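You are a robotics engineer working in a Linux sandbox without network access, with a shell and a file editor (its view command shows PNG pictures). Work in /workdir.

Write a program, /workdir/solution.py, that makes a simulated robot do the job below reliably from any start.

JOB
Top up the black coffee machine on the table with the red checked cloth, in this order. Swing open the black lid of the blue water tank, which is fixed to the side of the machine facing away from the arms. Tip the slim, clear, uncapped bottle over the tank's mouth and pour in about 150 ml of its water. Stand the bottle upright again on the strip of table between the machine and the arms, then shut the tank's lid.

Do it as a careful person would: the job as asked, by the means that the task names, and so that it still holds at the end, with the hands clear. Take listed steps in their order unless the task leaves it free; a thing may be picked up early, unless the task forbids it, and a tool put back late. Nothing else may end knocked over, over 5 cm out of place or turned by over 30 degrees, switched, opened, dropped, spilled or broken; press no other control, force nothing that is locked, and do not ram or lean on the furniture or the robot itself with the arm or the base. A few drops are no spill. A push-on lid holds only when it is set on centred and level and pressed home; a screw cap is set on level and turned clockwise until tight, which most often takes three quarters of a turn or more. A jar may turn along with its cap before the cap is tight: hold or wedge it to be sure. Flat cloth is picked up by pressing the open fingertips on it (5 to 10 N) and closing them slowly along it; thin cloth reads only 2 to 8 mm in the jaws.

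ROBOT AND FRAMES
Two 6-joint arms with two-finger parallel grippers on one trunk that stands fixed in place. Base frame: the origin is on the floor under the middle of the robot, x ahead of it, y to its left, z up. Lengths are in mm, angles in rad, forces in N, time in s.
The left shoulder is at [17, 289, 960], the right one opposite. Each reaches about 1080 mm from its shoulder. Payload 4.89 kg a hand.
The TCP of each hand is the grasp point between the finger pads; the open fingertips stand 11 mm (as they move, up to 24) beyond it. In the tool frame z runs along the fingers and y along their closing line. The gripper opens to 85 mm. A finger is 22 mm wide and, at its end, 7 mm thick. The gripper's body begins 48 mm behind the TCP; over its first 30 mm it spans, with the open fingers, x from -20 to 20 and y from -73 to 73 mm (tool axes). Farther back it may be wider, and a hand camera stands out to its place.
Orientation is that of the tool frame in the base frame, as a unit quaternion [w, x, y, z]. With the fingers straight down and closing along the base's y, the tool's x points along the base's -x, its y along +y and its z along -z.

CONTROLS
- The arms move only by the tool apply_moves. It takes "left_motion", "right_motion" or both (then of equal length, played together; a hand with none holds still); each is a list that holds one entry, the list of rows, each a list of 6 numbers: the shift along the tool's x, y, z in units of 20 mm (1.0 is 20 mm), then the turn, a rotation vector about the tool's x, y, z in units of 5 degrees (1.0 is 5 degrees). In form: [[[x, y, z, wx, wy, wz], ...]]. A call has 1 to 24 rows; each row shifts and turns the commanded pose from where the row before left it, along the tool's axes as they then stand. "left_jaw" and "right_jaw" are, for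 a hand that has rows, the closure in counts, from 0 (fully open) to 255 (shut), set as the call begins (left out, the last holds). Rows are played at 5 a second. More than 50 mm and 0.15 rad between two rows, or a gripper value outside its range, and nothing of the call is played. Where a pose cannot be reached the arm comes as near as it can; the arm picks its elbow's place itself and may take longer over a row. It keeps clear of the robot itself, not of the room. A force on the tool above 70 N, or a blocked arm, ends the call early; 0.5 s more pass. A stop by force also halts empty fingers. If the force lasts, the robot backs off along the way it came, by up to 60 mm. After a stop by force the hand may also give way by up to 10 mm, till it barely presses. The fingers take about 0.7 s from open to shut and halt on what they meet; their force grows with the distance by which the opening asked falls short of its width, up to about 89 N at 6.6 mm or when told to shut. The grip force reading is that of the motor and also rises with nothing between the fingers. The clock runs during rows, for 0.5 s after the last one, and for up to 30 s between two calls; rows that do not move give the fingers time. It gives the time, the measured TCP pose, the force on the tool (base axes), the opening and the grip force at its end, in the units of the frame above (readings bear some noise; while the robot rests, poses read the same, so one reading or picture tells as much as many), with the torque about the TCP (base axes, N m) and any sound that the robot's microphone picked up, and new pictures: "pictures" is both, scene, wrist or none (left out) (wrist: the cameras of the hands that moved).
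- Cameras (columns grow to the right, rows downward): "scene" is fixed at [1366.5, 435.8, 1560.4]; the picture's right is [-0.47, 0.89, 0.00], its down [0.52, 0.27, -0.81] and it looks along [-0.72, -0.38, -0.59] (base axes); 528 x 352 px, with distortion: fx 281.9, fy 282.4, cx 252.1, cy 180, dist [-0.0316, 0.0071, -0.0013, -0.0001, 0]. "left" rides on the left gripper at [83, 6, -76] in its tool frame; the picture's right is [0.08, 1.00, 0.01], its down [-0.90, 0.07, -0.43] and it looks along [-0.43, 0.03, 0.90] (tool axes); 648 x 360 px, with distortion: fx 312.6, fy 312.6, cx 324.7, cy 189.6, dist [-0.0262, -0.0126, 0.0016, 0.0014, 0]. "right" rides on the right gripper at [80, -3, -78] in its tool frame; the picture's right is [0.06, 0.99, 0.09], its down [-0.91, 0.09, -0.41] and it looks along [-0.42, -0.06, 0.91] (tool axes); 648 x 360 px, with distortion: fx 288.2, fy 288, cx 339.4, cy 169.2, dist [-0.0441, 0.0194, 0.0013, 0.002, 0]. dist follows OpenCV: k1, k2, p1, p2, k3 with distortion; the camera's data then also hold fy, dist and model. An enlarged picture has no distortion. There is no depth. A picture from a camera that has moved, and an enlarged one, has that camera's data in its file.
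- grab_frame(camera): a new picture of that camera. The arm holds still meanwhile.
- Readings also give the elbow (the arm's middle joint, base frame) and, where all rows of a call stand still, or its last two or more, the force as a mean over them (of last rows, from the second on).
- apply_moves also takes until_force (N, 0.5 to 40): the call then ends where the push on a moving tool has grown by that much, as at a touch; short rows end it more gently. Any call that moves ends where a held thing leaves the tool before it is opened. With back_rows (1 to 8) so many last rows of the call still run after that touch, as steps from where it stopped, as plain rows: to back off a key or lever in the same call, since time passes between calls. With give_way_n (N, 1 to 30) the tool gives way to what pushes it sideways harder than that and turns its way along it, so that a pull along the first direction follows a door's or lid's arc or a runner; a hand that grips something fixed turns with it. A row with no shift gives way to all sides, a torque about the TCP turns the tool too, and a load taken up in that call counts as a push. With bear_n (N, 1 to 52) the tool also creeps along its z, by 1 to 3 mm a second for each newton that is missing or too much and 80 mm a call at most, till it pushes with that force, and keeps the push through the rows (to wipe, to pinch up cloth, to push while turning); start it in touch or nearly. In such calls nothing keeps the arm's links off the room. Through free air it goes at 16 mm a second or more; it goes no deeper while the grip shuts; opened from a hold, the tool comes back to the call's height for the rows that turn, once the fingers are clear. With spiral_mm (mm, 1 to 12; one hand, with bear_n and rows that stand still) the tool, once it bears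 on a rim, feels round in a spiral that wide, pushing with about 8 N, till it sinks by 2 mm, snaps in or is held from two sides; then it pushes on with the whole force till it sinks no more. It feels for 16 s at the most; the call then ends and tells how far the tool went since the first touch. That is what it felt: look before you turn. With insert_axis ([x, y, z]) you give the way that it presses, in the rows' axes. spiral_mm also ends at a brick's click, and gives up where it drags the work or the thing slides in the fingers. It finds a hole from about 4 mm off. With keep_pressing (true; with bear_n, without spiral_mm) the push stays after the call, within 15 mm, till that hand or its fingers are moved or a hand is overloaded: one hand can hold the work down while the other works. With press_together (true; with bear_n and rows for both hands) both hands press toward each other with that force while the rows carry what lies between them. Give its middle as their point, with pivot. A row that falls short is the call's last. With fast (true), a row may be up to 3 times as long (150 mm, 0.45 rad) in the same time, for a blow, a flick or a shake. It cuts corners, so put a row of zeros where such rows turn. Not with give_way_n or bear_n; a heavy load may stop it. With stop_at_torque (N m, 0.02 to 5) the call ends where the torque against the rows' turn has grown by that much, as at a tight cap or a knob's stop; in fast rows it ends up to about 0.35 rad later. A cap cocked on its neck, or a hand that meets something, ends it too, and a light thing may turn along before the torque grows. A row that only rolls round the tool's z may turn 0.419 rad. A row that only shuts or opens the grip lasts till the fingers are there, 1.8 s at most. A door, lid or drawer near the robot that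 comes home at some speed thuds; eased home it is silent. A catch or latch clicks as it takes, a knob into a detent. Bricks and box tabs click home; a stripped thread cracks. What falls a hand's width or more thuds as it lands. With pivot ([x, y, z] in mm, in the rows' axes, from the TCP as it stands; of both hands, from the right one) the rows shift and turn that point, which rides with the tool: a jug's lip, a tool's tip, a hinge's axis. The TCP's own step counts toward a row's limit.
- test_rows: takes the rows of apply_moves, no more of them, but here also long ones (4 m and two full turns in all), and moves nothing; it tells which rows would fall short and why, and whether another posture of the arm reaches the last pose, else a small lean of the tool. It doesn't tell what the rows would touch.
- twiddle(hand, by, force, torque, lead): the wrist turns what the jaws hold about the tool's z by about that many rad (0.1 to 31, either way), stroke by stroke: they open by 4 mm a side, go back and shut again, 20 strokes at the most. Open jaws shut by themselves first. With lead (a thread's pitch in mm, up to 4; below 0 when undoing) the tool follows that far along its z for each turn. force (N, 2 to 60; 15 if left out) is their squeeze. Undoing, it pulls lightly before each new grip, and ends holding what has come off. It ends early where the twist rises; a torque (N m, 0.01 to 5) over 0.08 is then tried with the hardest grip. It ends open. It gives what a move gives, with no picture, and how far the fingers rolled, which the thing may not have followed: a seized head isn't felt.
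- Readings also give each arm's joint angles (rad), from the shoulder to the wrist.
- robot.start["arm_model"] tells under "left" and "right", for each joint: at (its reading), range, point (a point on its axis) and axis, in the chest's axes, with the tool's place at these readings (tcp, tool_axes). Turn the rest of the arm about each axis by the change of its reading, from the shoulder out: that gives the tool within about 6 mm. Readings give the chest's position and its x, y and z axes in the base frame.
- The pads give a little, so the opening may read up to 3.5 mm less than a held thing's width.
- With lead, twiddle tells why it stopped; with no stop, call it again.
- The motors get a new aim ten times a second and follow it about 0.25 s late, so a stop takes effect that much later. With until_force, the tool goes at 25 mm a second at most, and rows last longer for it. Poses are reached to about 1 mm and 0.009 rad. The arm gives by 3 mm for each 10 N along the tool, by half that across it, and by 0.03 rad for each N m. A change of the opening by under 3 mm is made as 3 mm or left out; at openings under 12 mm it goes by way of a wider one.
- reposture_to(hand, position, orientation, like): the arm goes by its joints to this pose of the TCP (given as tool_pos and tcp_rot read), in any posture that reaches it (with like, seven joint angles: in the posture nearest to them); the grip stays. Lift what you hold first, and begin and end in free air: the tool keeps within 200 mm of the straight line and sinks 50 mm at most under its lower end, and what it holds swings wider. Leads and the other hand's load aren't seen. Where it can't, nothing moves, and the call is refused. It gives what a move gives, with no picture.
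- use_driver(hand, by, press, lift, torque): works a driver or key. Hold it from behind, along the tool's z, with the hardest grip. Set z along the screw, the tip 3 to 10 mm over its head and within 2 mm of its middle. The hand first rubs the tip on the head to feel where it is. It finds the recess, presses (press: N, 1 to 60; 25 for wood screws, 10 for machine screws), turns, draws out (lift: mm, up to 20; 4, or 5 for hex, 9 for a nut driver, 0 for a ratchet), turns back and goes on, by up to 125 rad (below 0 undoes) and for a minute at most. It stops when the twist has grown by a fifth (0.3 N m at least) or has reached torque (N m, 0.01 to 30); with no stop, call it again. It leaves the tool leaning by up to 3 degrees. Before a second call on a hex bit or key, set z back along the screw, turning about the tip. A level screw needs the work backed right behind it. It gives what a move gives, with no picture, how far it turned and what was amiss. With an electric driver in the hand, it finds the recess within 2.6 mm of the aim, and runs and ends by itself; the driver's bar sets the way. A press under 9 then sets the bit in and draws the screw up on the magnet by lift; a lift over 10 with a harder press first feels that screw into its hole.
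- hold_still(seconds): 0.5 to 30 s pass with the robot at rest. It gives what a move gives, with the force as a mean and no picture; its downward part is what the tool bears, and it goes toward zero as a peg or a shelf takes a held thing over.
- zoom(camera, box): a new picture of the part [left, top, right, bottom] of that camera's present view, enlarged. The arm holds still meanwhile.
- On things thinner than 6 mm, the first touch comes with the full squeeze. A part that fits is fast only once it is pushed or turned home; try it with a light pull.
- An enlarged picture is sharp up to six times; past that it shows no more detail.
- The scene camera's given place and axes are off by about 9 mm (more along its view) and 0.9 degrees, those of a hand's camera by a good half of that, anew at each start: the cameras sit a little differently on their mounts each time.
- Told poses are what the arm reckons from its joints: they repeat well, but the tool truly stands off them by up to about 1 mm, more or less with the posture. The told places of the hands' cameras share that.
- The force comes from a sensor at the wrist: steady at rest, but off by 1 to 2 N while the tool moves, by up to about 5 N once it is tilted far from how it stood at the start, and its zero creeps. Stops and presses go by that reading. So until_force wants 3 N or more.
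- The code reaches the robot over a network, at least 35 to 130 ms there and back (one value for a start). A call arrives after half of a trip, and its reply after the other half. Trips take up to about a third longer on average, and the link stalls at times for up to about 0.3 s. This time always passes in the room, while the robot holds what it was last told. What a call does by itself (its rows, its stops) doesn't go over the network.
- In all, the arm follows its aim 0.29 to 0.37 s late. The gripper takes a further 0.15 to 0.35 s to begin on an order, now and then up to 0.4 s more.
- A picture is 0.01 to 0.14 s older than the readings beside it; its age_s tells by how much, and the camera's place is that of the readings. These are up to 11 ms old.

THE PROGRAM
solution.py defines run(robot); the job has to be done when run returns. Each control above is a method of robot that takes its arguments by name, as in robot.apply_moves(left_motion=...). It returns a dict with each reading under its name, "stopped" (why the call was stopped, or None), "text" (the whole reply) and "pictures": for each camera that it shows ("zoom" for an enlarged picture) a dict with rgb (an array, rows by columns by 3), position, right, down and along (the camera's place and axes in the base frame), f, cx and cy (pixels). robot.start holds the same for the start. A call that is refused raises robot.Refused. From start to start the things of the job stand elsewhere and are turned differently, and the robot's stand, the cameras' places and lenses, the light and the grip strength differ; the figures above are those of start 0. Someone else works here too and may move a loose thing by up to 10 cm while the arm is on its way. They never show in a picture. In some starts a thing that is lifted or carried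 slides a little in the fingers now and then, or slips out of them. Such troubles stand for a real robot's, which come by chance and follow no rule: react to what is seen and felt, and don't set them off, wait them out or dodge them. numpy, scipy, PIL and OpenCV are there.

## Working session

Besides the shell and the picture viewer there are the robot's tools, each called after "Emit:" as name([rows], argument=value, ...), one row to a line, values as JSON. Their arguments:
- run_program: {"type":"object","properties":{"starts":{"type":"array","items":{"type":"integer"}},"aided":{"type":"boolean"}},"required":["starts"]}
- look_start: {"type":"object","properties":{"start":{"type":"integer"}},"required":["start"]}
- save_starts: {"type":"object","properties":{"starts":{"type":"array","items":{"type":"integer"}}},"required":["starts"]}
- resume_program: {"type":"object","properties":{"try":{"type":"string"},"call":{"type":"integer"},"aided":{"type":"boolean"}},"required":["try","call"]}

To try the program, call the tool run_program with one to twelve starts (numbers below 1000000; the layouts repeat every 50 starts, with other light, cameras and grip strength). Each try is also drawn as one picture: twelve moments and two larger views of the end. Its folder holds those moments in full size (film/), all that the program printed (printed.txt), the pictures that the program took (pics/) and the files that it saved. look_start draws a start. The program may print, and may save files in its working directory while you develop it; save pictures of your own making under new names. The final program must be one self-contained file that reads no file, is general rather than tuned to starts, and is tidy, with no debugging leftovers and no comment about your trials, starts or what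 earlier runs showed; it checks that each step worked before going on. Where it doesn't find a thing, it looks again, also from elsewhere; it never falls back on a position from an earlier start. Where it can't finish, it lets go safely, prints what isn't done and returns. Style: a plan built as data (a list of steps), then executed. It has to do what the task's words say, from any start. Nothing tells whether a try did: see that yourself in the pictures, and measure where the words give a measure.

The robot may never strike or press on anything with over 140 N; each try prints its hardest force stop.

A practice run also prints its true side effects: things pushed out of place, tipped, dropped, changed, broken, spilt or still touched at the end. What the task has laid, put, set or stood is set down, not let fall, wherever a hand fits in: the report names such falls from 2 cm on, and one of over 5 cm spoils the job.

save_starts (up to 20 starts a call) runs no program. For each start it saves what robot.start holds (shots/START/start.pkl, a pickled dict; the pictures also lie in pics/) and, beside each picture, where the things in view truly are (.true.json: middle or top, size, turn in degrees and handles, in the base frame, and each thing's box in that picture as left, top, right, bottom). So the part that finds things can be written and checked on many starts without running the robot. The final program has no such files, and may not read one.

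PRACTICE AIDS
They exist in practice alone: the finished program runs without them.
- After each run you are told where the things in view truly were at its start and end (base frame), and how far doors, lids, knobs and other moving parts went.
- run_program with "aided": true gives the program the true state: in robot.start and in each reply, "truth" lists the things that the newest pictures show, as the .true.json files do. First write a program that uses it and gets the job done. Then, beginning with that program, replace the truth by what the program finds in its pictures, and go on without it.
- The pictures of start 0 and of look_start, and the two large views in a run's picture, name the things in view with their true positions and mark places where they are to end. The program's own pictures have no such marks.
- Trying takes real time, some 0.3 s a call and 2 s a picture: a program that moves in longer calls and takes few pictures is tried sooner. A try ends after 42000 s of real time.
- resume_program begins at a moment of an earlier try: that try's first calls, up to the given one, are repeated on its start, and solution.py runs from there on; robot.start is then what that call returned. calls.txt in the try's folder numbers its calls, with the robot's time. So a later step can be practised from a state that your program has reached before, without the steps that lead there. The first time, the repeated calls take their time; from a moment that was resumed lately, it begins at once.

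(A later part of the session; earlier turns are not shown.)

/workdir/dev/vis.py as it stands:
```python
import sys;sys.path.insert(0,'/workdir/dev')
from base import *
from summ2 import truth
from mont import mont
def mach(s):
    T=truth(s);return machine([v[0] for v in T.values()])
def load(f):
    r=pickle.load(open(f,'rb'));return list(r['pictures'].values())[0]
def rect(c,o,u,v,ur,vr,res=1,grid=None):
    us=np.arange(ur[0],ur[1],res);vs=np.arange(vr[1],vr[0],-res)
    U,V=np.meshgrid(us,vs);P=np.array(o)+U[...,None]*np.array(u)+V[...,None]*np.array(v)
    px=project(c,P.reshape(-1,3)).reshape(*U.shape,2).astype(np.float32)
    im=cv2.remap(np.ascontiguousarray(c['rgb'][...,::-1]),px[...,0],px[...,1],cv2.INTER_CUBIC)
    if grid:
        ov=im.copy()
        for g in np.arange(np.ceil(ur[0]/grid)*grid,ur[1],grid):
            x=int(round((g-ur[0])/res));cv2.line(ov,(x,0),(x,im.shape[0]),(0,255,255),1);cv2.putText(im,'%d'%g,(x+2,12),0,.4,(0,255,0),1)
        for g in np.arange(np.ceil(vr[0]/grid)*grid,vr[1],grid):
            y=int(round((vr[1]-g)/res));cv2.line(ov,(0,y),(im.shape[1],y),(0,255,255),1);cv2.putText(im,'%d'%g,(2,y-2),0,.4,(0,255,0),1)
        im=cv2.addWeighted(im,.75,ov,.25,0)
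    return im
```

```bash
cd /workdir && cat src/p8_job.py
```

```text
# ---------------------------------------------------------------- the job

GRIP_WIDTH = 68.0
LATCH_FORCE = 60.0
BOTTLE_SEEN = 0.2
LOOKOUTS = PARKED + np.array([[0.9, 0, -0.2, -0.1, 0, 0], [0.4, 0, -0.2, 0.1, 0, 0]])


class Job:
    """The steps of the job, and what they have found out."""

    def __init__(self, robot):
        self.hands = Hands(robot)
        self.mounts = {camera: np.zeros(6) for camera in ("scene", *SIDES)}
        self.eyes = {hand: np.linalg.inv(self.hands.pose(hand)) @ self.look(hand).told for hand in SIDES}
        self.room = Room(machine=shift(5000, 0, 0))
        self.leg = self.grip = None
        self.measure = Measure()

    # ------------------------------------------------------------ getting about and looking

    def room_for(self, hand, later=()):
        """The room with the other arm in it, as it stands and at the joint angles that it takes later."""
        joints = np.vstack([self.hands.joints(OTHER[hand]), *later])
        return replace(self.room, other_arm=np.concatenate(arm_balls(OTHER[hand], joints, hand_balls(OPEN)), -2))

    def go(self, hand, joints):
        here = solve_arm(hand, self.hands.pose(hand))
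        if np.abs(joints - here).max() < 0.02:
            return
        if self.grip is not None and hand == self.leg.hand:
            way = self.room_for(hand).route(hand, here, joints, laden_balls(self.grip), self.grip)
            self.hands.swing(hand, way, pace=0.6)
        else:
            balls = hand_balls(min(self.hands.width(hand), OPEN))
            self.hands.swing(hand, self.room_for(hand).route(hand, here, joints, balls))

    def look(self, camera, at=None):
        """A new view; enlarged on the bottle's size if the subject that the camera faces is given."""
        if at is None:
            return View(camera, self.hands.look(camera), self.mounts)
        away = (self.room.machine @ at.middle - self.hands.pose(camera) @ self.eyes[camera])[:3, 3]
        return View(camera, self.hands.look_closer(camera, 270 / np.linalg.norm(away)), self.mounts)

    def face(self, hand, subject, before=(), near=None, later=()):
        """Bring a hand's camera to where it sees the subject."""
        near = self.hands.joints(hand) if near is None else near
        self.go(hand, choose_view(self.room_for(hand, later), hand, self.eyes[hand], subject, near, before))

    def park(self):
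        for hand in SIDES:
            self.go(hand, PARKED)

    # ------------------------------------------------------------ the table and the machine

    def look_around(self):
        """Find the machine roughly; returns the views that it took."""
        views = [self.look(camera) for camera in self.mounts]
        machine = spot_machine(views)
        for lookout, hand in itertools.product(LOOKOUTS, SIDES):
            if machine is None:
                self.go(OTHER[hand], PARKED)
                self.go(hand, lookout)
                views.append(self.look(hand))
                machine = spot_machine(views)
        if machine is None:
            raise Failed("the checked cloth is not in view")
        self.room.machine, _ = fit_machine(views, machine)
        return views

    def survey(self):
        """Find the machine, the bottle and the bare parts of the table; learn how the cameras sit."""
        self.mounts.update({camera: np.zeros(6) for camera in self.mounts})
        first, views = self.look_around(), []
        points = floor_plan(MAP_MIDDLE, 270, 77).reshape(-1, 3)
        table = Subject(MAP_MIDDLE, points[in_sight(points + Z, points)], (5 * DEG, 55 * DEG), (480, 750))
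        for hand in SIDES:
            self.go(OTHER[hand], PARKED)
            for _ in range(4):
                self.face(hand, table, [view for view in first + views if view.camera == hand])
                views.append(self.look(hand))
            self.room.machine, miss = fit_machine(first + views, self.room.machine)
        again = spot_machine(first + views)
        if miss > 2.5 or again is None or np.linalg.norm(step_between(again, self.room.machine)[:2]) > 30:
            raise Failed("the views disagree on the machine's place")
        merits, spot = spot_bottle(self.room, views, MAP_MIDDLE[:2, 3], 250)
        if (merits > BOTTLE_SEEN).sum() < 2:
            raise Failed("the bottle is not in view")
        self.room.bottle, self.room.clutter = spot, map_clutter(first + views, self.room.machine, spot)

    # ------------------------------------------------------------ the lid

    def reach_lid(self, side, angle):
        """Set shut fingertips just below (side -1) or above (1) where the handle is at this angle."""
        stroke = max((choose_stroke(self.room, hand, side) for hand in SIDES), key=lambda stroke: stroke.merit)
        if stroke.merit <= 0:
            raise Failed("no hand has room at the lid")
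        self.go(OTHER[stroke.hand], PARKED)
        self.hands.set_jaw(stroke.hand, SHUT)
        touch = stroke.poses(self.room.machine, angle)[0]
        self.go(stroke.hand, solve_arm(stroke.hand, touch @ BACK_OFF))
        if self.hands.glide(stroke.hand, [touch], mm=5, until_force=6):
            self.hands.glide(stroke.hand, [touch @ BACK_OFF], mm=8)
            raise Failed("something is in the way at the lid")
        self.room.lid_angles = tuple(np.linspace(0, LID_OPEN, 5))
        return stroke

    def sweep(self, stroke, start, end, step, **options):
        """Push along the lid's arc; returns whether that was stopped, and the angle reached."""
        angles = np.linspace(start, end, int(np.ceil(abs(end - start) / step)) + 1)[1:]
        stopped = self.hands.glide(stroke.hand, stroke.poses(self.room.machine, angles), mm=10, **options)
        angles = np.arange(-15, 95, 0.25) * DEG
        away = (stroke.poses(self.room.machine, angles) - self.hands.pose(stroke.hand))[:, :3, 3]
        return stopped, angles[np.linalg.norm(away, axis=1).argmin()]

    def work_latch(self, stroke, angles):
        """Push on bit by bit till the latch clicks or the push gets too hard; returns that and the angle reached."""
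        rest = self.hands.force(stroke.hand)
        for start, end in zip(angles, angles[1:]):
            stopped, angle = self.sweep(stroke, start, end, 0.75 * DEG)
            heard = self.hands.reading["text"]
            push = np.linalg.norm(self.hands.force(stroke.hand) - rest)
            if "click" in heard + self.hands.reading["text"] and stroke.side > 0:
                return "clicked", angle
            if stopped or push > LATCH_FORCE:
                return "stuck", angle
        return "free", angle

    def leave_lid(self, stroke, angle):
        touch = stroke.poses(self.room.machine, angle + stroke.side * 4 * DEG)[0]
        self.hands.glide(stroke.hand, [touch, touch @ BACK_OFF], mm=8)

    def open_lid(self):
        """Lift the lid by its handle till it is felt to stand at its stop."""
        stroke = self.reach_lid(-1, -LID_LEAD)
        latch, angle = self.work_latch(stroke, np.linspace(-LID_LEAD, 12 * DEG, 11))
        stopped = latch == "stuck"
        for end, step, force in (70 * DEG, 2 * DEG, 15), (LID_OPEN + 8 * DEG, 0.75 * DEG, 6):
            if not stopped:
                stopped, angle = self.sweep(stroke, angle, end, step, until_force=force)
        self.leave_lid(stroke, angle)
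        if not stopped or abs(angle - LID_OPEN) > 6 * DEG:
            raise Failed("the lid did not come to its stop")
        self.room.lid_angles = (LID_OPEN,)
        self.go(stroke.hand, PARKED)
        self.hands.set_jaw(stroke.hand, OPEN)

    def shut_lid(self):
        """Swing the lid down by its handle and press till its latch clicks."""
        stroke = self.reach_lid(1, LID_OPEN + LID_LEAD)
        stopped, angle = self.sweep(stroke, LID_OPEN + LID_LEAD, 6 * DEG, 2 * DEG, until_force=15)
        latch = "clicked" if "click" in self.hands.reading["text"] else "stuck" if stopped else "free"
        if latch == "free":
            latch, angle = self.work_latch(stroke, np.arange(6, -17, -1) * DEG)
        self.leave_lid(stroke, max(angle, 0))
        if latch != "clicked":
            raise Failed("the lid did not click shut")
        self.room.lid_angles = (0.0,)

    # ------------------------------------------------------------ the bottle

    def stance(self, grip, spot):
        """The tool's pose with the bottle standing at this spot."""
        room = replace(self.room_for(self.leg.hand), bottle=None)
        merits, spins, _ = choose_stances(room, self.leg.hand, grip, spot[None], 3 * DEG)
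        if merits[0] <= 0:
            raise Failed(f"the {self.leg.hand} hand has no room at the bottle's place")
        return room.standing(spot) @ turn(2, spins[0]) @ grip

    def find_bottle(self, hand, near=None):
        """Look toward the bottle from one side after another till two views agree on where it stands."""
        self.go(OTHER[hand], PARKED)
        views = []
        for reach in 130, 130, 130, 130, 350, 350:
            subject = bottle_subject(shift(*self.room.bottle, TABLE_Z), (45 * DEG, 80 * DEG), (180 + reach, 360 + reach))
            self.face(hand, subject, views[-2:], near)
            views.append(self.look(hand))
            merits, spot = spot_bottle(self.room, views[-2:], self.room.bottle, reach)
            if merits[-1] > BOTTLE_SEEN:
                self.room.bottle = spot
                if len(views) > 1 and merits[0] > BOTTLE_SEEN:
                    return
        raise Failed("the bottle is not seen standing on the table")

    def sees_bottle(self, hand):
        """Whether the bottle stands where the hand expects it; its place is put right across the line of sight."""
        view = self.look(hand)
        merits, spot = spot_bottle(self.room, [view], self.room.bottle, 130)
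        if merits[0] < BOTTLE_SEEN:
            return False
        if np.linalg.norm(spot - self.room.bottle) > 15:
            self.room.bottle = spot
            return False
        across = (np.linalg.inv(self.room.machine) @ self.hands.pose(hand))[:2, 1]
        self.room.bottle = self.room.bottle + 0.7 * across * (across @ (spot - self.room.bottle))
        return True

    def holds_bottle(self):
        return GRIP_WIDTH + 3.5 < self.hands.width(self.leg.hand) < OPEN - 3

    def let_go(self, stance):
        """Open the hand that works on the bottle and draw it straight back."""
        hand = self.leg.hand
        self.hands.set_jaw(hand, OPEN)
        if self.hands.width(hand) < OPEN - 3:
            raise Failed(f"the {hand} hand did not open")
        self.grip = None
        if self.hands.glide(hand, [stance @ STAND_OFF], mm=8):
            raise Failed(f"the {hand} hand cannot draw back from the bottle")

    def pick_up(self):
        """Close in on the bottle with an eye on it, grip it and lift it."""
        hands, hand, grip = self.hands, self.leg.hand, self.leg.grip
        planned = self.room.bottle
        self.find_bottle(hand, solve_arm(hand, self.stance(grip, planned)))
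        if np.linalg.norm(self.room.bottle - planned) > 15:
            raise Failed("the bottle has been moved")
        pose = self.stance(grip, self.room.bottle)
        self.go(hand, solve_arm(hand, pose @ STAND_OFF))
        for back in 50, 0:
            if not self.sees_bottle(hand):
                self.let_go(pose)
                raise Failed("the bottle has been moved")
            pose[:3, 3] = carry(self.room.standing(self.room.bottle), grip[:3, 3])
            if hands.glide(hand, pose @ shift(0, 0, [-back - 40, -back]), mm=5, until_force=5):
                self.let_go(pose)
                raise Failed("something is in the way at the bottle")
        hands.set_jaw(hand, GRIP_WIDTH)
        if self.holds_bottle():
            hands.glide(hand, [LIFT @ pose], mm=5)
        if not self.holds_bottle():
            self.let_go(pose)
            raise Failed("the bottle did not stay in the hand")
        self.grip, self.room.bottle = grip, None

    def put_down(self):
        """Set the bottle upright, lower it till the table is felt, and let go."""
        hands, hand = self.hands, self.leg.hand
        self.go(OTHER[hand], PARKED)
        spot = choose_spot(self.room_for(hand), hand, self.grip, self.leg.spot)
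        pose = self.stance(self.grip, spot)
        self.go(hand, solve_arm(hand, LIFT @ pose))
        merit, grip, _ = see_grip(self.room, hand, [(self.look(hand), hands.pose(hand))], self.grip)
        if merit > BOTTLE_SEEN:
            pose, self.grip = pose @ np.linalg.inv(self.grip) @ grip, grip
        hands.glide(hand, [LIFT @ pose], mm=5, rad=0.03)
        touched = hands.glide(hand, [shift(0, 0, -30) @ pose], mm=2, until_force=4)
        height = hands.pose(hand)[2, 3] - pose[2, 3]
        if not touched or height > 18:
            hands.glide(hand, [LIFT @ pose], mm=5)
            self.grip = shift(0, 0, height * bool(touched)) @ self.grip
            self.room.block(spot)
            raise Failed("the bottle did not meet the table at the expected height")
        self.room.bottle = spot
        self.let_go(hands.aim[hand])
        if not self.sees_bottle(hand):
            self.find_bottle(hand)

    def take_bottle(self):
        """Get the bottle into the hand that is to pour."""
        if self.grip is not None:
            self.put_down()
        for self.leg in choose_legs(self.room, with_pour=True):
            self.pick_up()
            if self.leg.tipping is not None:
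                return
            self.put_down()

    def stand_bottle(self):
        """Leave the bottle standing on the strip."""
        if self.grip is not None:
            self.put_down()
        else:
            self.find_bottle(self.leg.hand)
        if not on_strip(self.room.bottle):
            for self.leg in choose_legs(self.room, with_pour=False):
                self.pick_up()
                self.put_down()
        if not on_strip(self.room.bottle):
            raise Failed("the bottle stands beside the strip")

    # ------------------------------------------------------------ the water

    def tip(self, tilts):
        """Lead the bottle over the tank through these tilts, one row for each where they lie close."""
        poses = self.room.machine @ tipped(self.leg.tipping, tilts) @ self.grip
        stopped = self.hands.glide(self.leg.hand, poses)
        if stopped or not self.holds_bottle():
            raise Failed(f"the bottle could not be tipped: {stopped or 'it has left the hand'}")

    def tip_to(self, end):
        start = np.arccos(self.hands.aim[self.leg.hand][2, :3] @ self.grip[2, :3])
        self.tip(np.linspace(start, end, int(abs(end - start) / (3 * DEG)) + 2))

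    def present(self):
        """Hold the bottle aslant over the tank and turn the other hand's camera on it; returns what that faces."""
        hand = self.leg.hand
        merit, tipping = choose_tipping(self.room, hand, self.grip, self.hands.joints(hand), [self.leg.tipping])
        if merit <= 0:
            self.put_down()
            raise Failed("the bottle sits badly in the hand")
        self.leg.tipping = tipping
        joints = solve_arm(hand, self.room.machine @ tipped(tipping, TILTS) @ self.grip)
        self.go(OTHER[hand], PARKED)
        self.go(hand, joints[0])
        subject = bottle_subject(tipped(tipping, GAUGE_TILTS.mean())[0], (62 * DEG, 105 * DEG), (340, 720))
        self.face(OTHER[hand], subject, later=joints)
        return subject

    def gauge(self, subject):
        """See with both hands' cameras, at several tilts, how the bottle sits and how much water it holds."""
        hand, sightings = self.leg.hand, []
        for tilt in GAUGE_TILTS:
            self.tip_to(tilt)
            sightings += [(view, self.hands.pose(hand)) for view in (self.look(hand), self.look(OTHER[hand], subject))]
        merit, grip, poses = see_grip(self.room, hand, sightings, self.grip)
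        if merit < BOTTLE_SEEN:
            raise Failed("the bottle does not show in the hand")
        self.grip = grip
        matches = [water_match(view, pose) for (view, _), pose in zip(sightings, poses)]
        self.measure.read(np.reshape(matches, (len(GAUGE_TILTS), 2, -1)).mean(0))

    def splash(self):
        """Tip the bottle for a moment, if it has room for that as it now sits."""
        path = self.room.machine @ tipped(self.leg.tipping[None], TILTS) @ self.grip
        if self.room_for(self.leg.hand).rate(self.leg.hand, path, laden_balls(self.grip))[2] <= 0:
            raise Failed("the bottle has slid in the hand")
        course = self.measure.next_splash()
        self.tip_to(course[0])
        self.tip(course[1:])

    def pour(self):
        """Pour splash by splash, gauging the water in between, till the amount is in the tank."""
        if self.grip is None or self.leg.tipping is None:
            self.take_bottle()
        subject = self.present()
        try:
            for _ in range(8):
                self.gauge(subject)
                if self.measure.poured > AMOUNT - NEAR_ENOUGH:
                    print(f"Poured {self.measure.poured:.0f} ml.")
                    return
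                self.splash()
            raise Failed(f"only {self.measure.before:.0f} ml have run out")
        finally:
            if self.holds_bottle():
                self.tip_to(CARRY_TILT)

    # ------------------------------------------------------------ after a mishap

    def recover(self):
        """Take stock after a failed attempt: a bottle that has left the hand is sought below it."""
        if self.grip is not None and not self.holds_bottle():
            bottle = np.linalg.inv(self.room.machine) @ self.hands.pose(self.leg.hand) @ np.linalg.inv(self.grip)
            self.grip, self.room.bottle = None, bottle[:2, 3]
            self.hands.set_jaw(self.leg.hand, OPEN)

    def give_up(self):
        if self.grip is not None:
            self.put_down()
        self.park()


# ---------------------------------------------------------------- the plan

@dataclass
class Step:
    """One step of the job; unless it is vital, the steps after it are done even if it fails."""
    name: str
    action: object
    attempts: int = 3
    vital: bool = True


PLAN = [
    Step("find the machine and the bottle", Job.survey),
    Step("open the tank's lid", Job.open_lid),
    Step("pick up the bottle", Job.take_bottle, attempts=6),
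    Step(f"pour {AMOUNT:.0f} ml into the tank", Job.pour, attempts=4, vital=False),
    Step("stand the bottle on the strip", Job.stand_bottle, attempts=5),
    Step("shut the tank's lid", Job.shut_lid),
    Step("move the hands clear", Job.park),
]
GIVE_UP = Step("let go and move the hands clear", Job.give_up)


def carry_out(step, job, robot):
    """Try a step till it works or its attempts are used up; returns whether it worked."""
    for _ in range(step.attempts):
        try:
            job.recover()
            step.action(job)
            return True
        except (Failed, robot.Refused) as trouble:
            print(f"Could not {step.name}: {trouble}.")
    return False


def run(robot):
    job, undone = Job(robot), []
    for k, step in enumerate(PLAN):
        if not carry_out(step, job, robot):
            undone.append(step)
            if step.vital:
                undone += PLAN[k + 1:-1]
                if not carry_out(GIVE_UP, job, robot):
                    undone.append(GIVE_UP)
                break
    print("Not done: " + "; ".join(step.name for step in undone) + "." if undone else "The job is done.")
```

```bash
cd /workdir && cat dev/rec.py dev/lib.py dev/ed.py dev/t_hold.py dev/t_pour.py; ls runs | tail -15; ls runs/017_start105 | head -80
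```

```text
import pickle,sys,time
np.set_printoptions(suppress=True,linewidth=200,precision=2)
class Spy:
    def __init__(s,robot):
        s.robot=robot;s.start=robot.start;s.truth={t['name']:t for t in robot.start.get('truth',[])};s.fresh=[]
    def __getattr__(s,k):
        f=getattr(s.robot,k)
        if k not in('grab_frame','zoom','apply_moves'):return f
        def g(**kw):
            r=f(**kw)
            if k=='apply_moves':
                if r['stopped']:print('   stop',r['t'],r['stopped'])
                for l in r['text'].split('\n'):
                    if 'thud' in l or 'click' in l:print('   heard',r['t'],l)
            else:s.truth.update({t['name']:t for t in r.get('truth',[])});s.fresh=[t['name'] for t in r.get('truth',[])]
            return r
        return g
JOB=[]
def _truth():
    r=JOB[0].hands.robot;return r.truth.get('soda bottle')
def _look(s,camera,at=None,old=Job.look):
    JOB[:]=[s];pic=[];h=s.hands;a,b=Hands.look,Hands.look_closer;s.n=getattr(s,'n',0)
    h.look=lambda *x:pic.append(a(h,*x)) or pic[-1];h.look_closer=lambda *x:pic.append(b(h,*x)) or pic[-1]
    v=old(s,camera,at);f=sys._getframe(1)
    while f.f_code.co_name[0]=='<':f=f.f_back
    tag=f.f_code.co_name
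    if tag!='__init__':
        pickle.dump(dict(tag=tag,zoom=at is not None,camera=camera,picture=pic[0],truth=dict(h.robot.truth),fresh=h.robot.fresh,reading={k:v for k,v in h.reading.items() if k not in('pictures','truth')},grip=s.grip,hand=s.leg and s.leg.hand,grip0=s.leg and s.leg.grip,bottle=s.room.bottle),open(f'{s.n:03d}_{tag}_{camera}.pkl','wb'));s.n+=1
    return v
Job.look=_look
def _spot(room,views,around,reach,old=spot_bottle):
    me,sp=old(room,views,around,reach);b=_truth();t=carry(np.linalg.inv(room.machine),b['centre'])[:2] if b else around
    print(JOB[0].n-1,sys._getframe(1).f_code.co_name,me,sp,'err',sp-t,'MOVED %s'%(t-around) if np.linalg.norm(t-around)>8 and reach!=250 else '');return me,sp
spot_bottle=_spot
def _grip(room,hand,S,grip,old=see_grip):
    me,g,P=old(room,hand,S,grip);b=_truth();g0=JOB[0].leg.grip
    def err(g):
        B=S[-1][1]@np.linalg.inv(g);return np.r_[carry(np.linalg.inv(B),b['centre'])-[0,0,97.5],b['tilt']-np.arccos(min(1,B[2,2]))/DEG] if b else None
    print(JOB[0].n-1,'grip %.2f'%me,'slide',step_between(g0,g)/[1,1,1,DEG,DEG,DEG],'err',err(g),'first',err(g0),JOB[0].hands.width(hand));return me,g,P
see_grip=_grip
def _read(s,matches,old=Measure.read):
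    m=ndimage.gaussian_filter1d(matches,5);print('WATER',VOLUMES[m.argmax(1)],m.max(1),'expected %.0f'%s.poured,end=' ')
    try:old(s,matches)
    finally:print('fill',s.fillings,'poured',s.poured,'tilt %.1f extra %.1f'%(s.tilt/DEG,s.extra_tilt/DEG))
Measure.read=_read
def _fit(views,machine,old=fit_machine):
    m,w=old(views,machine);T=JOB[0].hands.robot.truth
    print('fit',len(views),'%.2f'%w,carry(np.linalg.inv(m),T['water tank lid']['pivot']) if 'water tank lid' in T else m[:3,3]);return m,w
fit_machine=_fit
def _legs(room,with_pour,old=choose_legs):
    L=old(room,with_pour)
    for l in L:print('leg',l.hand,l.grip[2],l.spot,l.tipping)
    return L
choose_legs=_legs
def _jaw(s,hand,width,old=Hands.set_jaw):
    j=JOB[0]
    if j.leg is not None and width==GRIP_WIDTH:print('empty',s.force(hand,1))
    old(s,hand,width)
    if j.leg is not None and width!=SHUT:print('jaw',s.width(hand),s.reading[hand+'_gripper_force'],s.force(hand,1))
Hands.set_jaw=_jaw
def _pick(s,old=Job.pick_up):
    old(s);print('lifted',s.hands.force(s.leg.hand,1))
Job.pick_up=_pick
def _carry(step,job,robot,old=carry_out):
    t=time.time();ok=old(step,job,robot);print('--',step.name,ok,round(time.time()-t),job.hands.reading['t'],flush=True)
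    if step is PLAN[0]:pickle.dump((job.room.machine,job.mounts),open('cal.pk','wb'))
    pickle.dump({k:(v.__dict__ if hasattr(v,'__dict__') else v) for k,v in job.__dict__.items() if k!='hands'},open(f'state_{step.action.__name__}.pk','wb'))
    return ok
carry_out=_carry
def run(robot,old=run):
    old(Spy(robot))
import sys,glob;sys.path.insert(0,'/workdir/dev')
import pickle,time
from vis import mach,rect,mont,load
for f in sorted(glob.glob('/workdir/src/p*.py')): exec(compile(open(f).read(),f,'exec'))
np.set_printoptions(suppress=True,linewidth=200,precision=2)
def true_room(s):
    P,M,T=mach(s%50);m=make_pose(P,M)
    return Room(m,bottle=carry(np.linalg.inv(m),T['soda bottle']['centre'])[:2]),T
def start_of(s): return pickle.load(open(f'/workdir/shots/{s}/start.pkl','rb'))
def run_of(d,pat='*'):
    return [dict(pickle.load(open(f,'rb')),file=f) for f in sorted(glob.glob(f'/workdir/runs/{d}/{pat}.pkl'))]
from show import tile
def calibrated(d):
    import os
    R=run_of(d);mounts={c:np.zeros(6) for c in ('scene','left','right')}
    f=f'/workdir/runs/{d}/cal.pk'
    if os.path.exists(f):m,mo=pickle.load(open(f,'rb'));mounts.update(mo)
    else:
        views=[View(r['camera'],r['picture'],mounts) for r in R if r['tag'] in('start','survey')]
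        m=spot_machine(views[:3]);m,w=fit_machine(views[:3],m);m,w=fit_machine(views,m);pickle.dump((m,mounts),open(f,'wb'))
    return R,m,mounts
def tool_of(r,hand):
    class Rb:start=r['reading']
    return Hands(Rb).pose(hand)
def true_spot(r,m):return carry(np.linalg.inv(m),r['truth']['soda bottle']['centre'])[:2]
def standing_views(runs):
    for d in runs:
        R,m,mounts=calibrated(d)
        for r in R:
            if r['tag'] in('near','far','at','pick_up','put_down','find_bottle') and r.get('grip') is None:
                v=View(r['camera'],r['picture'],mounts);b=true_spot(r,m);P=Room(m).standing(b);e=(np.linalg.inv(P)@v.pose)[:3,3]
                yield r,v,m,b,e
def draw(v,P,k=2,im=None,col=(0,255,0)):
    pt=outline((np.linalg.inv(P)@v.pose)[None,:3,3])[0][0]
    if im is None:im=cv2.resize(255*(v.rgb[...,::-1]/255)**.75,None,fx=k,fy=k,interpolation=cv2.INTER_CUBIC)
    for q in v.pixels(carry(P,pt)):
        if np.isfinite(q).all():cv2.circle(im,tuple(int(round(x)) for x in q*k+(k-1)/2),2,col,-1)
    return im
def sub(f,a,b):
    f='/workdir/'+f
    s=open(f).read();assert s.count(a)==1,(f,a,s.count(a));open(f,'w').write(s.replace(a,b))
from lib import *
def true_grip(r):
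    g=r['grip0'];T=tool_of(r,r['hand']);b=r['truth']['soda bottle']
    def gr(s):return shift(*g[:3,3])@shift(*s[:3])@turn(1,s[3]*DEG)@shift(*-g[:3,3])@g
    def err(s):
        B=T@np.linalg.inv(gr(s));return np.r_[carry(np.linalg.inv(B),b['centre'])-[0,0,97.5],b['tilt']-np.arccos(min(1,B[2,2]))/DEG]
    B=T@np.linalg.inv(g);p0=np.arcsin(B[2,0])/DEG
    o=[optimize.least_squares(err,[0,0,0,-p0+k*(b['tilt']+.1)]).x for k in(1,-1)]
    return [(gr(s),s) for s in o]
def cases():
    for d in sorted(glob.glob('../runs/01[67]*'))+sorted(glob.glob('../runs/019*')):
        R,m,mo=calibrated(d[8:])
        for r in R:
            if r['tag']=='put_down' and r['grip'] is not None:yield r,View(r['camera'],r['picture'],mo),m
if __name__=='__main__':
  ims=[]
  for r,v,m in cases():
    if not any(k in r['file'] for k in sys.argv[1:]):continue
    T=tool_of(r,r['hand']);G=true_grip(r);me,g,P=see_grip(Room(m),r['hand'],[(v,T)],r['grip'])
    im=draw(v,P[0],1,None,(0,0,255))
    for (g,s),c in zip(G,[(0,255,0),(255,255,0)]):im=draw(v,T@np.linalg.inv(g),1,im,c)
    print(r['file'][14:],G[0][1],G[1][1],r['reading'][r['hand']+'_width']);cv2.putText(im,r['file'][14:-4],(2,14),0,.5,(0,255,0),1);ims.append(im)
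  tile(ims,3,'/workdir/pics/a.png',1)
from lib import *
def true_clutter(s,room):
    from summ2 import truth
    T=truth(s%50);pts=floor_plan(MAP_MIDDLE,MAP_REACH,MAP_STEP)
    bad=np.zeros(pts.shape[:2],bool);n=0
    for k in T:
        if 'capsule' in k and 'flap' not in k and 'drawer' not in k:
            for t in T[k]:
                p=carry(np.linalg.inv(room.machine),t['centre'])
                if p[2]<-300:bad|=np.linalg.norm(pts[...,:2]-p[:2],axis=-1)<24;n+=1
    if n<3:bad|=(pts[...,0]>-50)&(pts[...,0]<170)&(pts[...,1]>-330)&(pts[...,1]<-200)
    return ndimage.distance_transform_edt(~bad)*MAP_STEP
if __name__=='__main__':
  G=side_grips();name=lambda g:'%d/%d%s'%(g[2,3],round(np.arcsin(-g[2,2])/DEG),'u' if g[2,0]>0 else 'd')
  print([name(g) for g in G])
  for s in map(int,sys.argv[1:]):
    room,T=true_room(s);room.lid_angles=(80*DEG,);room.clutter=true_clutter(s,room);b=room.bottle;room.bottle=None;t=time.time()
    for hand in SIDES:
      o=[]
      for g in G:
        m1,st,q=choose_stance(room,hand,g,b)
        if m1<=0:continue
        m2,sty=choose_tipping(room,hand,g,q)
        if m2<=0:continue
        m3,sp=choose_spot(room,hand,g,(-190,180,-322,-312),q)
        o.append((min(m1,m2,m3),'%s %.2f %.2f %.2f %s %s'%(name(g),m1,m2,m3,(sty/[DEG,1,DEG,1]).round(),(sp/[1,1,DEG]).round())))
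      o.sort(reverse=True)
      if o:print(s,'yaw %4.0f'%(np.arctan2(room.machine[1,0],room.machine[0,0])/DEG),hand[0],len(o),' | '.join([x[1] for x in o if 'u ' in x[1]][:1]+[x[1] for x in o if 'd ' in x[1]][:1]),'%.0fs'%(time.time()-t),flush=True)
016_start100
016_start104
017_start101
017_start103
017_start105
017_start106
017_start108
017_start110
017_start111
017_start112
017_start113
017_start114
017_start118
017_start125
018_start114
000_look_around_scene.pkl
001_look_around_left.pkl
002_look_around_right.pkl
003_survey_left.pkl
004_survey_left.pkl
005_survey_left.pkl
006_survey_left.pkl
007_survey_right.pkl
008_survey_right.pkl
009_survey_right.pkl
010_survey_right.pkl
011_find_bottle_left.pkl
012_find_bottle_left.pkl
013_sees_bottle_left.pkl
014_sees_bottle_left.pkl
015_find_bottle_left.pkl
016_find_bottle_left.pkl
017_sees_bottle_left.pkl
018_sees_bottle_left.pkl
019_gauge_left.pkl
020_gauge_right.pkl
021_gauge_left.pkl
022_gauge_right.pkl
023_gauge_left.pkl
024_gauge_right.pkl
025_gauge_left.pkl
026_gauge_right.pkl
027_gauge_left.pkl
028_gauge_right.pkl
029_gauge_left.pkl
030_gauge_right.pkl
031_gauge_left.pkl
032_gauge_right.pkl
033_gauge_left.pkl
034_gauge_right.pkl
035_gauge_left.pkl
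036_gauge_right.pkl
037_gauge_left.pkl
038_gauge_right.pkl
039_gauge_left.pkl
040_gauge_right.pkl
041_gauge_left.pkl
042_gauge_right.pkl
043_put_down_left.pkl
044_sees_bottle_left.pkl
045_find_bottle_left.pkl
046_find_bottle_left.pkl
047_find_bottle_left.pkl
048_find_bottle_left.pkl
049_sees_bottle_left.pkl
050_sees_bottle_left.pkl
051_put_down_left.pkl
052_sees_bottle_left.pkl
cal.pk
calls.txt
film
film.png
pics
printed.txt
solution.py
state_open_lid.pk
state_park.pk
state_pour.pk
state_shut_lid.pk
state_stand_bottle.pk
state_survey.pk
state_take_bottle.pk
```

```bash
cd /workdir && for d in runs/017_start*; do echo == $d; grep -h -E "grip [0-9-]" $d/printed.txt | sed -E 's/ +/ /g' | cut -c1-170; done
```

```text
== runs/017_start101
19 grip 0.45 slide [ -7.41 -1.98 -15.89 -0.16 -6.43 -0.4 ] err [-18.11 1.5 -4.61 -2.16] first [ 0.78 -0.39 -4.6 3.53] 76.0
32 grip 0.33 slide [-2.06 0.31 -1.8 -0. 0.01 -0.01] err [-4.66 -0.57 -0.38 0.05] first [-2.29 -0.27 0.97 0.04] 78.0
38 grip 0.32 slide [-2.1 0.36 -1.74 -0.02 0.17 -0.06] err [-4.15 -0.71 -1.02 0.27] first [-1.75 -0.37 0.4 0.19] 78.0
44 grip 0.33 slide [-2.17 0.12 -1.8 -0.02 -0.26 -0.06] err [-4.06 0.13 -0.66 0.23] first [-1.76 0.22 0.8 0.2 ] 78.0
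50 grip 0.31 slide [-0.67 -0.25 -0.9 -0.09 1.14 -0.25] err [-3.3 0.01 0.07 0.54] first [-1.77 -0.35 0.45 0.16] 77.2
51 grip 0.22 slide [-1.04 1.74 -1.98 -0.35 13.71 -0.74] err [-8.53 -1.29 -9.2 -7.65] first [-2.91 0.24 -7.74 3.9 ] 76.0
52 grip 0.17 slide [ 38.25 0.89 -13.31 -0.37 17.57 -0.72] err [-6.4 0.2 31.2 4.1] first [-2. 0.88 -8.01 -5.69] 76.0
66 grip 0.21 slide [ 0.88 1.59 -2.55 0.05 5.04 -0.17] err [-3.8 1.42 -2.74 0.89] first [-0.2 -0.13 -2.8 5.91] 76.0
== runs/017_start103
20 grip 0.44 slide [-1.24 -0.54 -0.42 0.05 0.31 -0.15] err [ 0.97 -0.11 0.31 0.26] first [ 1.01 0.46 -0.99 0.28] 78.9
26 grip 0.44 slide [-1.11 -0.33 -0.48 0.08 0.24 -0.22] err [ 1.51 -0.21 -0.12 0.02] first [ 1.64 0.16 -1.31 0.14] 78.9
32 grip 0.42 slide [-1.01 -0.69 -1.14 -0. -0.46 0.01] err [ 1.43 -0.66 0.39 0.16] first [ 2.11 0.03 -0.96 0.33] 78.9
38 grip 0.44 slide [-1.11 -0.82 -1.75 0.02 -0.25 -0.06] err [-0.13 -0.69 0.29 -0.53] first [ 1.12 0.14 -1.33 -0.38] 78.9
39 grip 0.43 slide [-1.07 -0.74 -1.85 -0.04 -0.47 0.1 ] err [ 2.62 -0.56 -0.45 -0.62] first [ 3.94 0.16 -2.1 -0.25] 77.1
== runs/017_start105
24 grip 0.27 slide [ 1.19 0.29 -3.55 -0.02 -2.04 -0.06] err [-3.98 -0.27 0.58 0.63] first [-1.75 -0. -1.75 0.02] 79.2
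30 grip 0.26 slide [ 2.02 0.09 -2.23 0.06 -0.91 0.15] err [-2.19 -0.62 0.51 0.04] first [-1.06 -0.47 -2.14 -0.43] 79.2
36 grip 0.27 slide [ 1.17 -0.03 -3.39 -0.01 -1.3 -0.06] err [-4. 0.15 0.25 0.29] first [-1.64 0.1 -1.99 -0.1 ] 79.2
42 grip 0.27 slide [ 2.16 0.68 -2.65 -0.12 -1.45 -0.36] err [-2.24 -0.92 1.03 0.13] first [-0.96 -0.37 -1.89 -0.01] 79.2
43 grip 0.38 slide [ -4.23 0.71 -21.22 -0.11 -15.36 -0.53] err [-17.36 -0.59 0.62 -11.76] first [-1.42 -0.08 -1.93 0.3 ] 79.2
51 grip 0.24 slide [-0.5 -0.97 -2.15 0.12 2.34 0.48] err [-3.86 0.94 -0.85 -1.46] first [-0.77 0.16 -0.8 0.75] 78.8
== runs/017_start106
20 grip 0.43 slide [-0.3 -0.32 0.75 -0.02 0.25 0.05] err [-0.4 -0.77 -0.25 -0.03] first [-1.17 -0.47 -0.21 -0.08] 79.6
26 grip 0.43 slide [-0.52 -0.18 1.06 -0.04 0.44 0.08] err [ 0.23 -0.29 -0.8 0.19] first [-0.89 -0.12 -0.82 0.09] 79.6
32 grip 0.42 slide [-0.64 -0.29 1.02 -0.01 0.15 0.01] err [ 0.06 -0.13 -0.13 -0.28] first [-1.12 0.15 -0.28 -0.33] 79.6
38 grip 0.42 slide [-0.54 -0.42 0.28 -0.15 1.22 0.34] err [-1.04 -0.03 -0.12 -0.16] first [-1.35 0.34 -0.53 -0.3 ] 79.6
39 grip 0.26 slide [-0.77 0.21 0.76 -0.17 1.88 0.38] err [0.4 0.14 0.38 0.16] first [-0.36 -0.13 -0.01 -0.14] 79.6
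== runs/017_start108
20 grip 0.36 slide [-0.12 0.29 0.15 -0.04 -0.25 -0.12] err [-2.61 -0.23 -0.83 -0.06] first [-2.8 0.01 -0.68 0.02] 79.6
26 grip 0.36 slide [-0.5 0.3 0.29 -0.02 -0.19 -0.05] err [-3.48 -0.85 -1.11 0.26] first [-3.67 -0.57 -0.56 0.27] 79.6
32 grip 0.35 slide [ 0.06 -0.02 0.24 0.06 -0.17 0.16] err [-3.01 0.28 -0.78 -0.11] first [-3.32 0.32 -0.77 -0.31] 79.6
38 grip 0.33 slide [ 0.03 0.08 -0.1 0.05 -0.49 0.15] err [-2.65 -0.05 -0.72 -0.02] first [-2.75 0.1 -0.81 -0.26] 79.6
39 grip 0.25 slide [ 0.77 -0.7 2.03 0.18 -0.98 0.52] err [-0.25 0.11 0.08 0.21] first [-2.81 -0.37 -0.02 0.56] 79.6
== runs/017_start110
20 grip 0.42 slide [-4.22 -0.58 0.93 0.15 6. -0.37] err [ 0.69 -0.95 -0.06 0.46] first [-0.77 -0.29 -3.64 -1.74] 76.0
26 grip 0.42 slide [-3.1 -0.71 0.31 -0.04 4.16 -0.02] err [-0.22 -0.34 -0.42 -0.45] first [-1.04 0.37 -3.2 -2.38] 76.0
32 grip 0.42 slide [-2.79 -0.75 0.81 -0.06 3.82 0.03] err [ 0.88 -0.58 -1. 0.07] first [-0.32 0.16 -3.23 -1.69] 76.0
38 grip 0.42 slide [-3.17 -0.61 0.85 -0.06 3.8 0.02] err [ 0.72 -0.21 -1.53 -0.59] first [-0.62 0.39 -4.11 -2.33] 76.0
44 grip 0.41 slide [-3.32 -0.58 0.69 -0.08 3.94 0.07] err [ 0.4 -0.61 -1.35 0.14] first [-0.83 -0.05 -4.15 -1.73] 76.0
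45 grip 0.34 slide [-3.49 -0.69 1.06 -0.21 4.68 0.33] err [ 0.6 -0.49 -0.56 -0.77] first [-0.95 0.13 -3.39 -3.95] 76.0
== runs/017_start111
20 grip 0.33 slide [-1.82 0.4 -0.25 0.02 3.89 0.05] err [-3.53 -0.67 -3.31 -0.54] first [-1.29 -0.25 -1.53 0.11] 79.2
26 grip 0.30 slide [-2.23 1.91 -0.65 0.09 5.33 0.26] err [-4.41 -2.21 -3.67 0.05] first [-1.13 -0.2 -1.57 0.56] 79.2
32 grip 0.31 slide [-2.63 1.33 -0.65 0.12 5.51 0.36] err [-4.77 -0.78 -4.55 0.22] first [-1.34 0.69 -2.05 0.56] 79.2
38 grip 0.29 slide [0.9 0.82 0.81 0.12 2.32 0.4 ] err [-1.42 -0.47 -1.56 0.54] first [-1.66 0.5 -2.07 0.39] 79.2
39 grip 0.17 slide [ 0.57 1.27 -0.14 0.1 -1.1 0.38] err [-0.85 -1.85 -0.73 -1.18] first [-1.31 -0.43 -1.33 -0.12] 79.2
== runs/017_start112
20 grip 0.37 slide [-0.21 1.94 1.67 -0.3 2.22 -0.83] err [ 0.12 -2.38 -1.8 -0.99] first [-0.56 -0.77 -1.03 -0.03] 79.6
26 grip 0.37 slide [-0.27 1.75 1.43 -0.29 1.88 -0.79] err [ 0.2 -2.16 -1.87 -0.91] first [-0.36 -0.72 -1.13 -0.04] 79.6
32 grip 0.36 slide [-0.22 1.82 1.52 -0.25 1.41 -0.68] err [ 0.45 -2.49 -1.26 -0.84] first [-0.37 -0.94 -0.55 -0.11] 79.6
38 grip 0.36 slide [-0.66 1.56 1.14 -0.27 1.93 -0.74] err [ 0.01 -2.36 -1.39 -0.77] first [-0.1 -1.11 -0.39 0.07] 79.6
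39 grip 0.21 slide [-1.12 0.79 -0.2 -0.11 -0.11 -0.25] err [-0.45 -0.47 -1.57 0.62] first [ 0.06 0.22 -0.58 0.61] 79.6
== runs/017_start113
15 grip 0.38 slide [-1.75 0.88 3.76 0.25 -0.04 -0.54] err [ 1.2 0.51 -1.81 -0.7 ] first [-2.96 -0.27 -1.81 -0.21] 79.5
26 grip 0.24 slide [-0.99 -0.82 -0.01 0.09 -0.4 -0.19] err [-1.52 -0.48 -0.55 0.37] first [-1.99 0.38 -1.43 0.17] 78.3
32 grip 0.23 slide [-1.63 -1.06 1.31 0.03 0. -0.05] err [-0.91 -0.26 -1.39 0.08] first [-2.78 0.81 -2.32 0.02] 78.3
38 grip 0.22 slide [-1.47 -0.94 1.55 -0.05 0.09 0.11] err [-0.88 -0.49 -1.09 -0.02] first [-2.89 0.43 -1.78 0.09] 78.3
44 grip 0.23 slide [-1.72 -0.96 1.29 -0.06 0.33 0.13] err [-0.13 -0.38 -0.61 -0.67] first [-1.97 0.56 -1.64 -0.54] 78.3
45 grip 0.31 slide [-2.84 -1.63 3.69 0.25 0.11 -0.52] err [ 1.77 -1.22 -1.6 -0.18] first [-2.75 0.51 -2.61 0.38] 78.3
== runs/017_start114
20 grip 0.30 slide [-0.93 -1.98 -1.64 0.09 0.22 -0.26] err [-3.71 -1.05 1.09 -0.11] first [-2.43 0.97 -0.33 0.2 ] 79.2
26 grip 0.29 slide [-1.17 -2.1 -0.58 -0.01 1.2 0.04] err [-3.14 -1.19 0.88 0.2 ] first [-2.81 0.9 -0.48 0.37] 79.2
32 grip 0.27 slide [-1.16 -1.7 -1.59 0.07 0.2 -0.2 ] err [-3.99 -0.47 1.05 -0.12] first [-2.83 1.25 -0.57 0.12] 79.2
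38 grip 0.27 slide [-1.23 -1.98 -1.68 0.07 0.17 -0.18] err [-4.04 -0.79 1.33 0.01] first [-2.83 1.21 -0.39 0.23] 78.8
39 grip 0.35 slide [-2.38 -0.89 1.66 -0.14 0.69 0.42] err [ 0.37 -0.21 1.94 -0.05] first [-1.88 0.62 0.2 0.48] 78.8
== runs/017_start118
20 grip 0.38 slide [-0.98 -0.62 -2.04 0.01 -1.04 0.03] err [-0.86 0.7 -0.07 0.21] first [0.93 0.09 0.45 0.12] 77.2
26 grip 0.37 slide [-2.56 0.1 -3.49 -0.24 0.91 -0.93] err [-2.84 0.01 -0.86 -1.01] first [ 1.5 -0.27 0.83 0.01] 77.2
32 grip 0.37 slide [-1.47 -0.58 -2.16 -0.19 1.61 -0.69] err [-1.58 0.71 -0. -0.83] first [ 1.52 -0.16 0.91 -0.02] 77.2
38 grip 0.37 slide [-1.14 -0.66 -1.88 -0.17 1.42 -0.61] err [-1.47 -0.01 -0.22 -0.52] first [ 1.18 -0.92 0.44 0.17] 77.2
39 grip 0.27 slide [-1.11 -1.45 -1.77 -0.22 0.43 -0.84] err [-0.85 1.13 -0. 0.9 ] first [ 1.3 -0.67 0.67 0.32] 77.2
== runs/017_start125
20 grip 0.41 slide [ 0.64 -0.48 -1.38 -0.09 -0.46 0.2 ] err [-3.32 -0.84 -0.03 -0.82] first [-1.86 -0.39 -0.01 -0.32] 79.5
35 grip 0.36 slide [ 1.36 -0.61 0.16 -0.08 1.98 -0.16] err [ 0.99 0.55 -0.39 -0.52] first [-0.04 -0.04 -1.56 -0.18] 76.8
41 grip 0.33 slide [ 3.78 -0.98 -2.6 -0.03 -3.88 -0.07] err [ 0.79 0.07 0.11 -0. ] first [ 2.35 -0.9 -4.29 -0.88] 76.0
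47 grip 0.36 slide [ 4.21 -0.79 -2.37 -0.08 -3.5 -0.15] err [ 1.1 0.38 -0.2 -0.11] first [ 2.23 -0.38 -4.91 -1.2 ] 76.0
53 grip 0.35 slide [ 3.74 -0.71 -2.68 -0.1 -4.19 -0.21] err [0.66 0.3 0.56 0.16] first [ 2.34 -0.36 -3.82 -1.15] 76.0
54 grip 0.17 slide [ 1.7 0.34 -7.04 -0.03 -6.59 -0.06] err [-5.17 -0.8 0.29 -1.44] first [ 1.84 -0.45 -4.1 -3.16] 76.0
60 grip 0.45 slide [-0.06 1.39 -0.65 0. 0.19 0. ] err [-2.59 -1.64 0.2 -0.16] first [-1.96 -0.25 0.2 -0.13] 79.5
```

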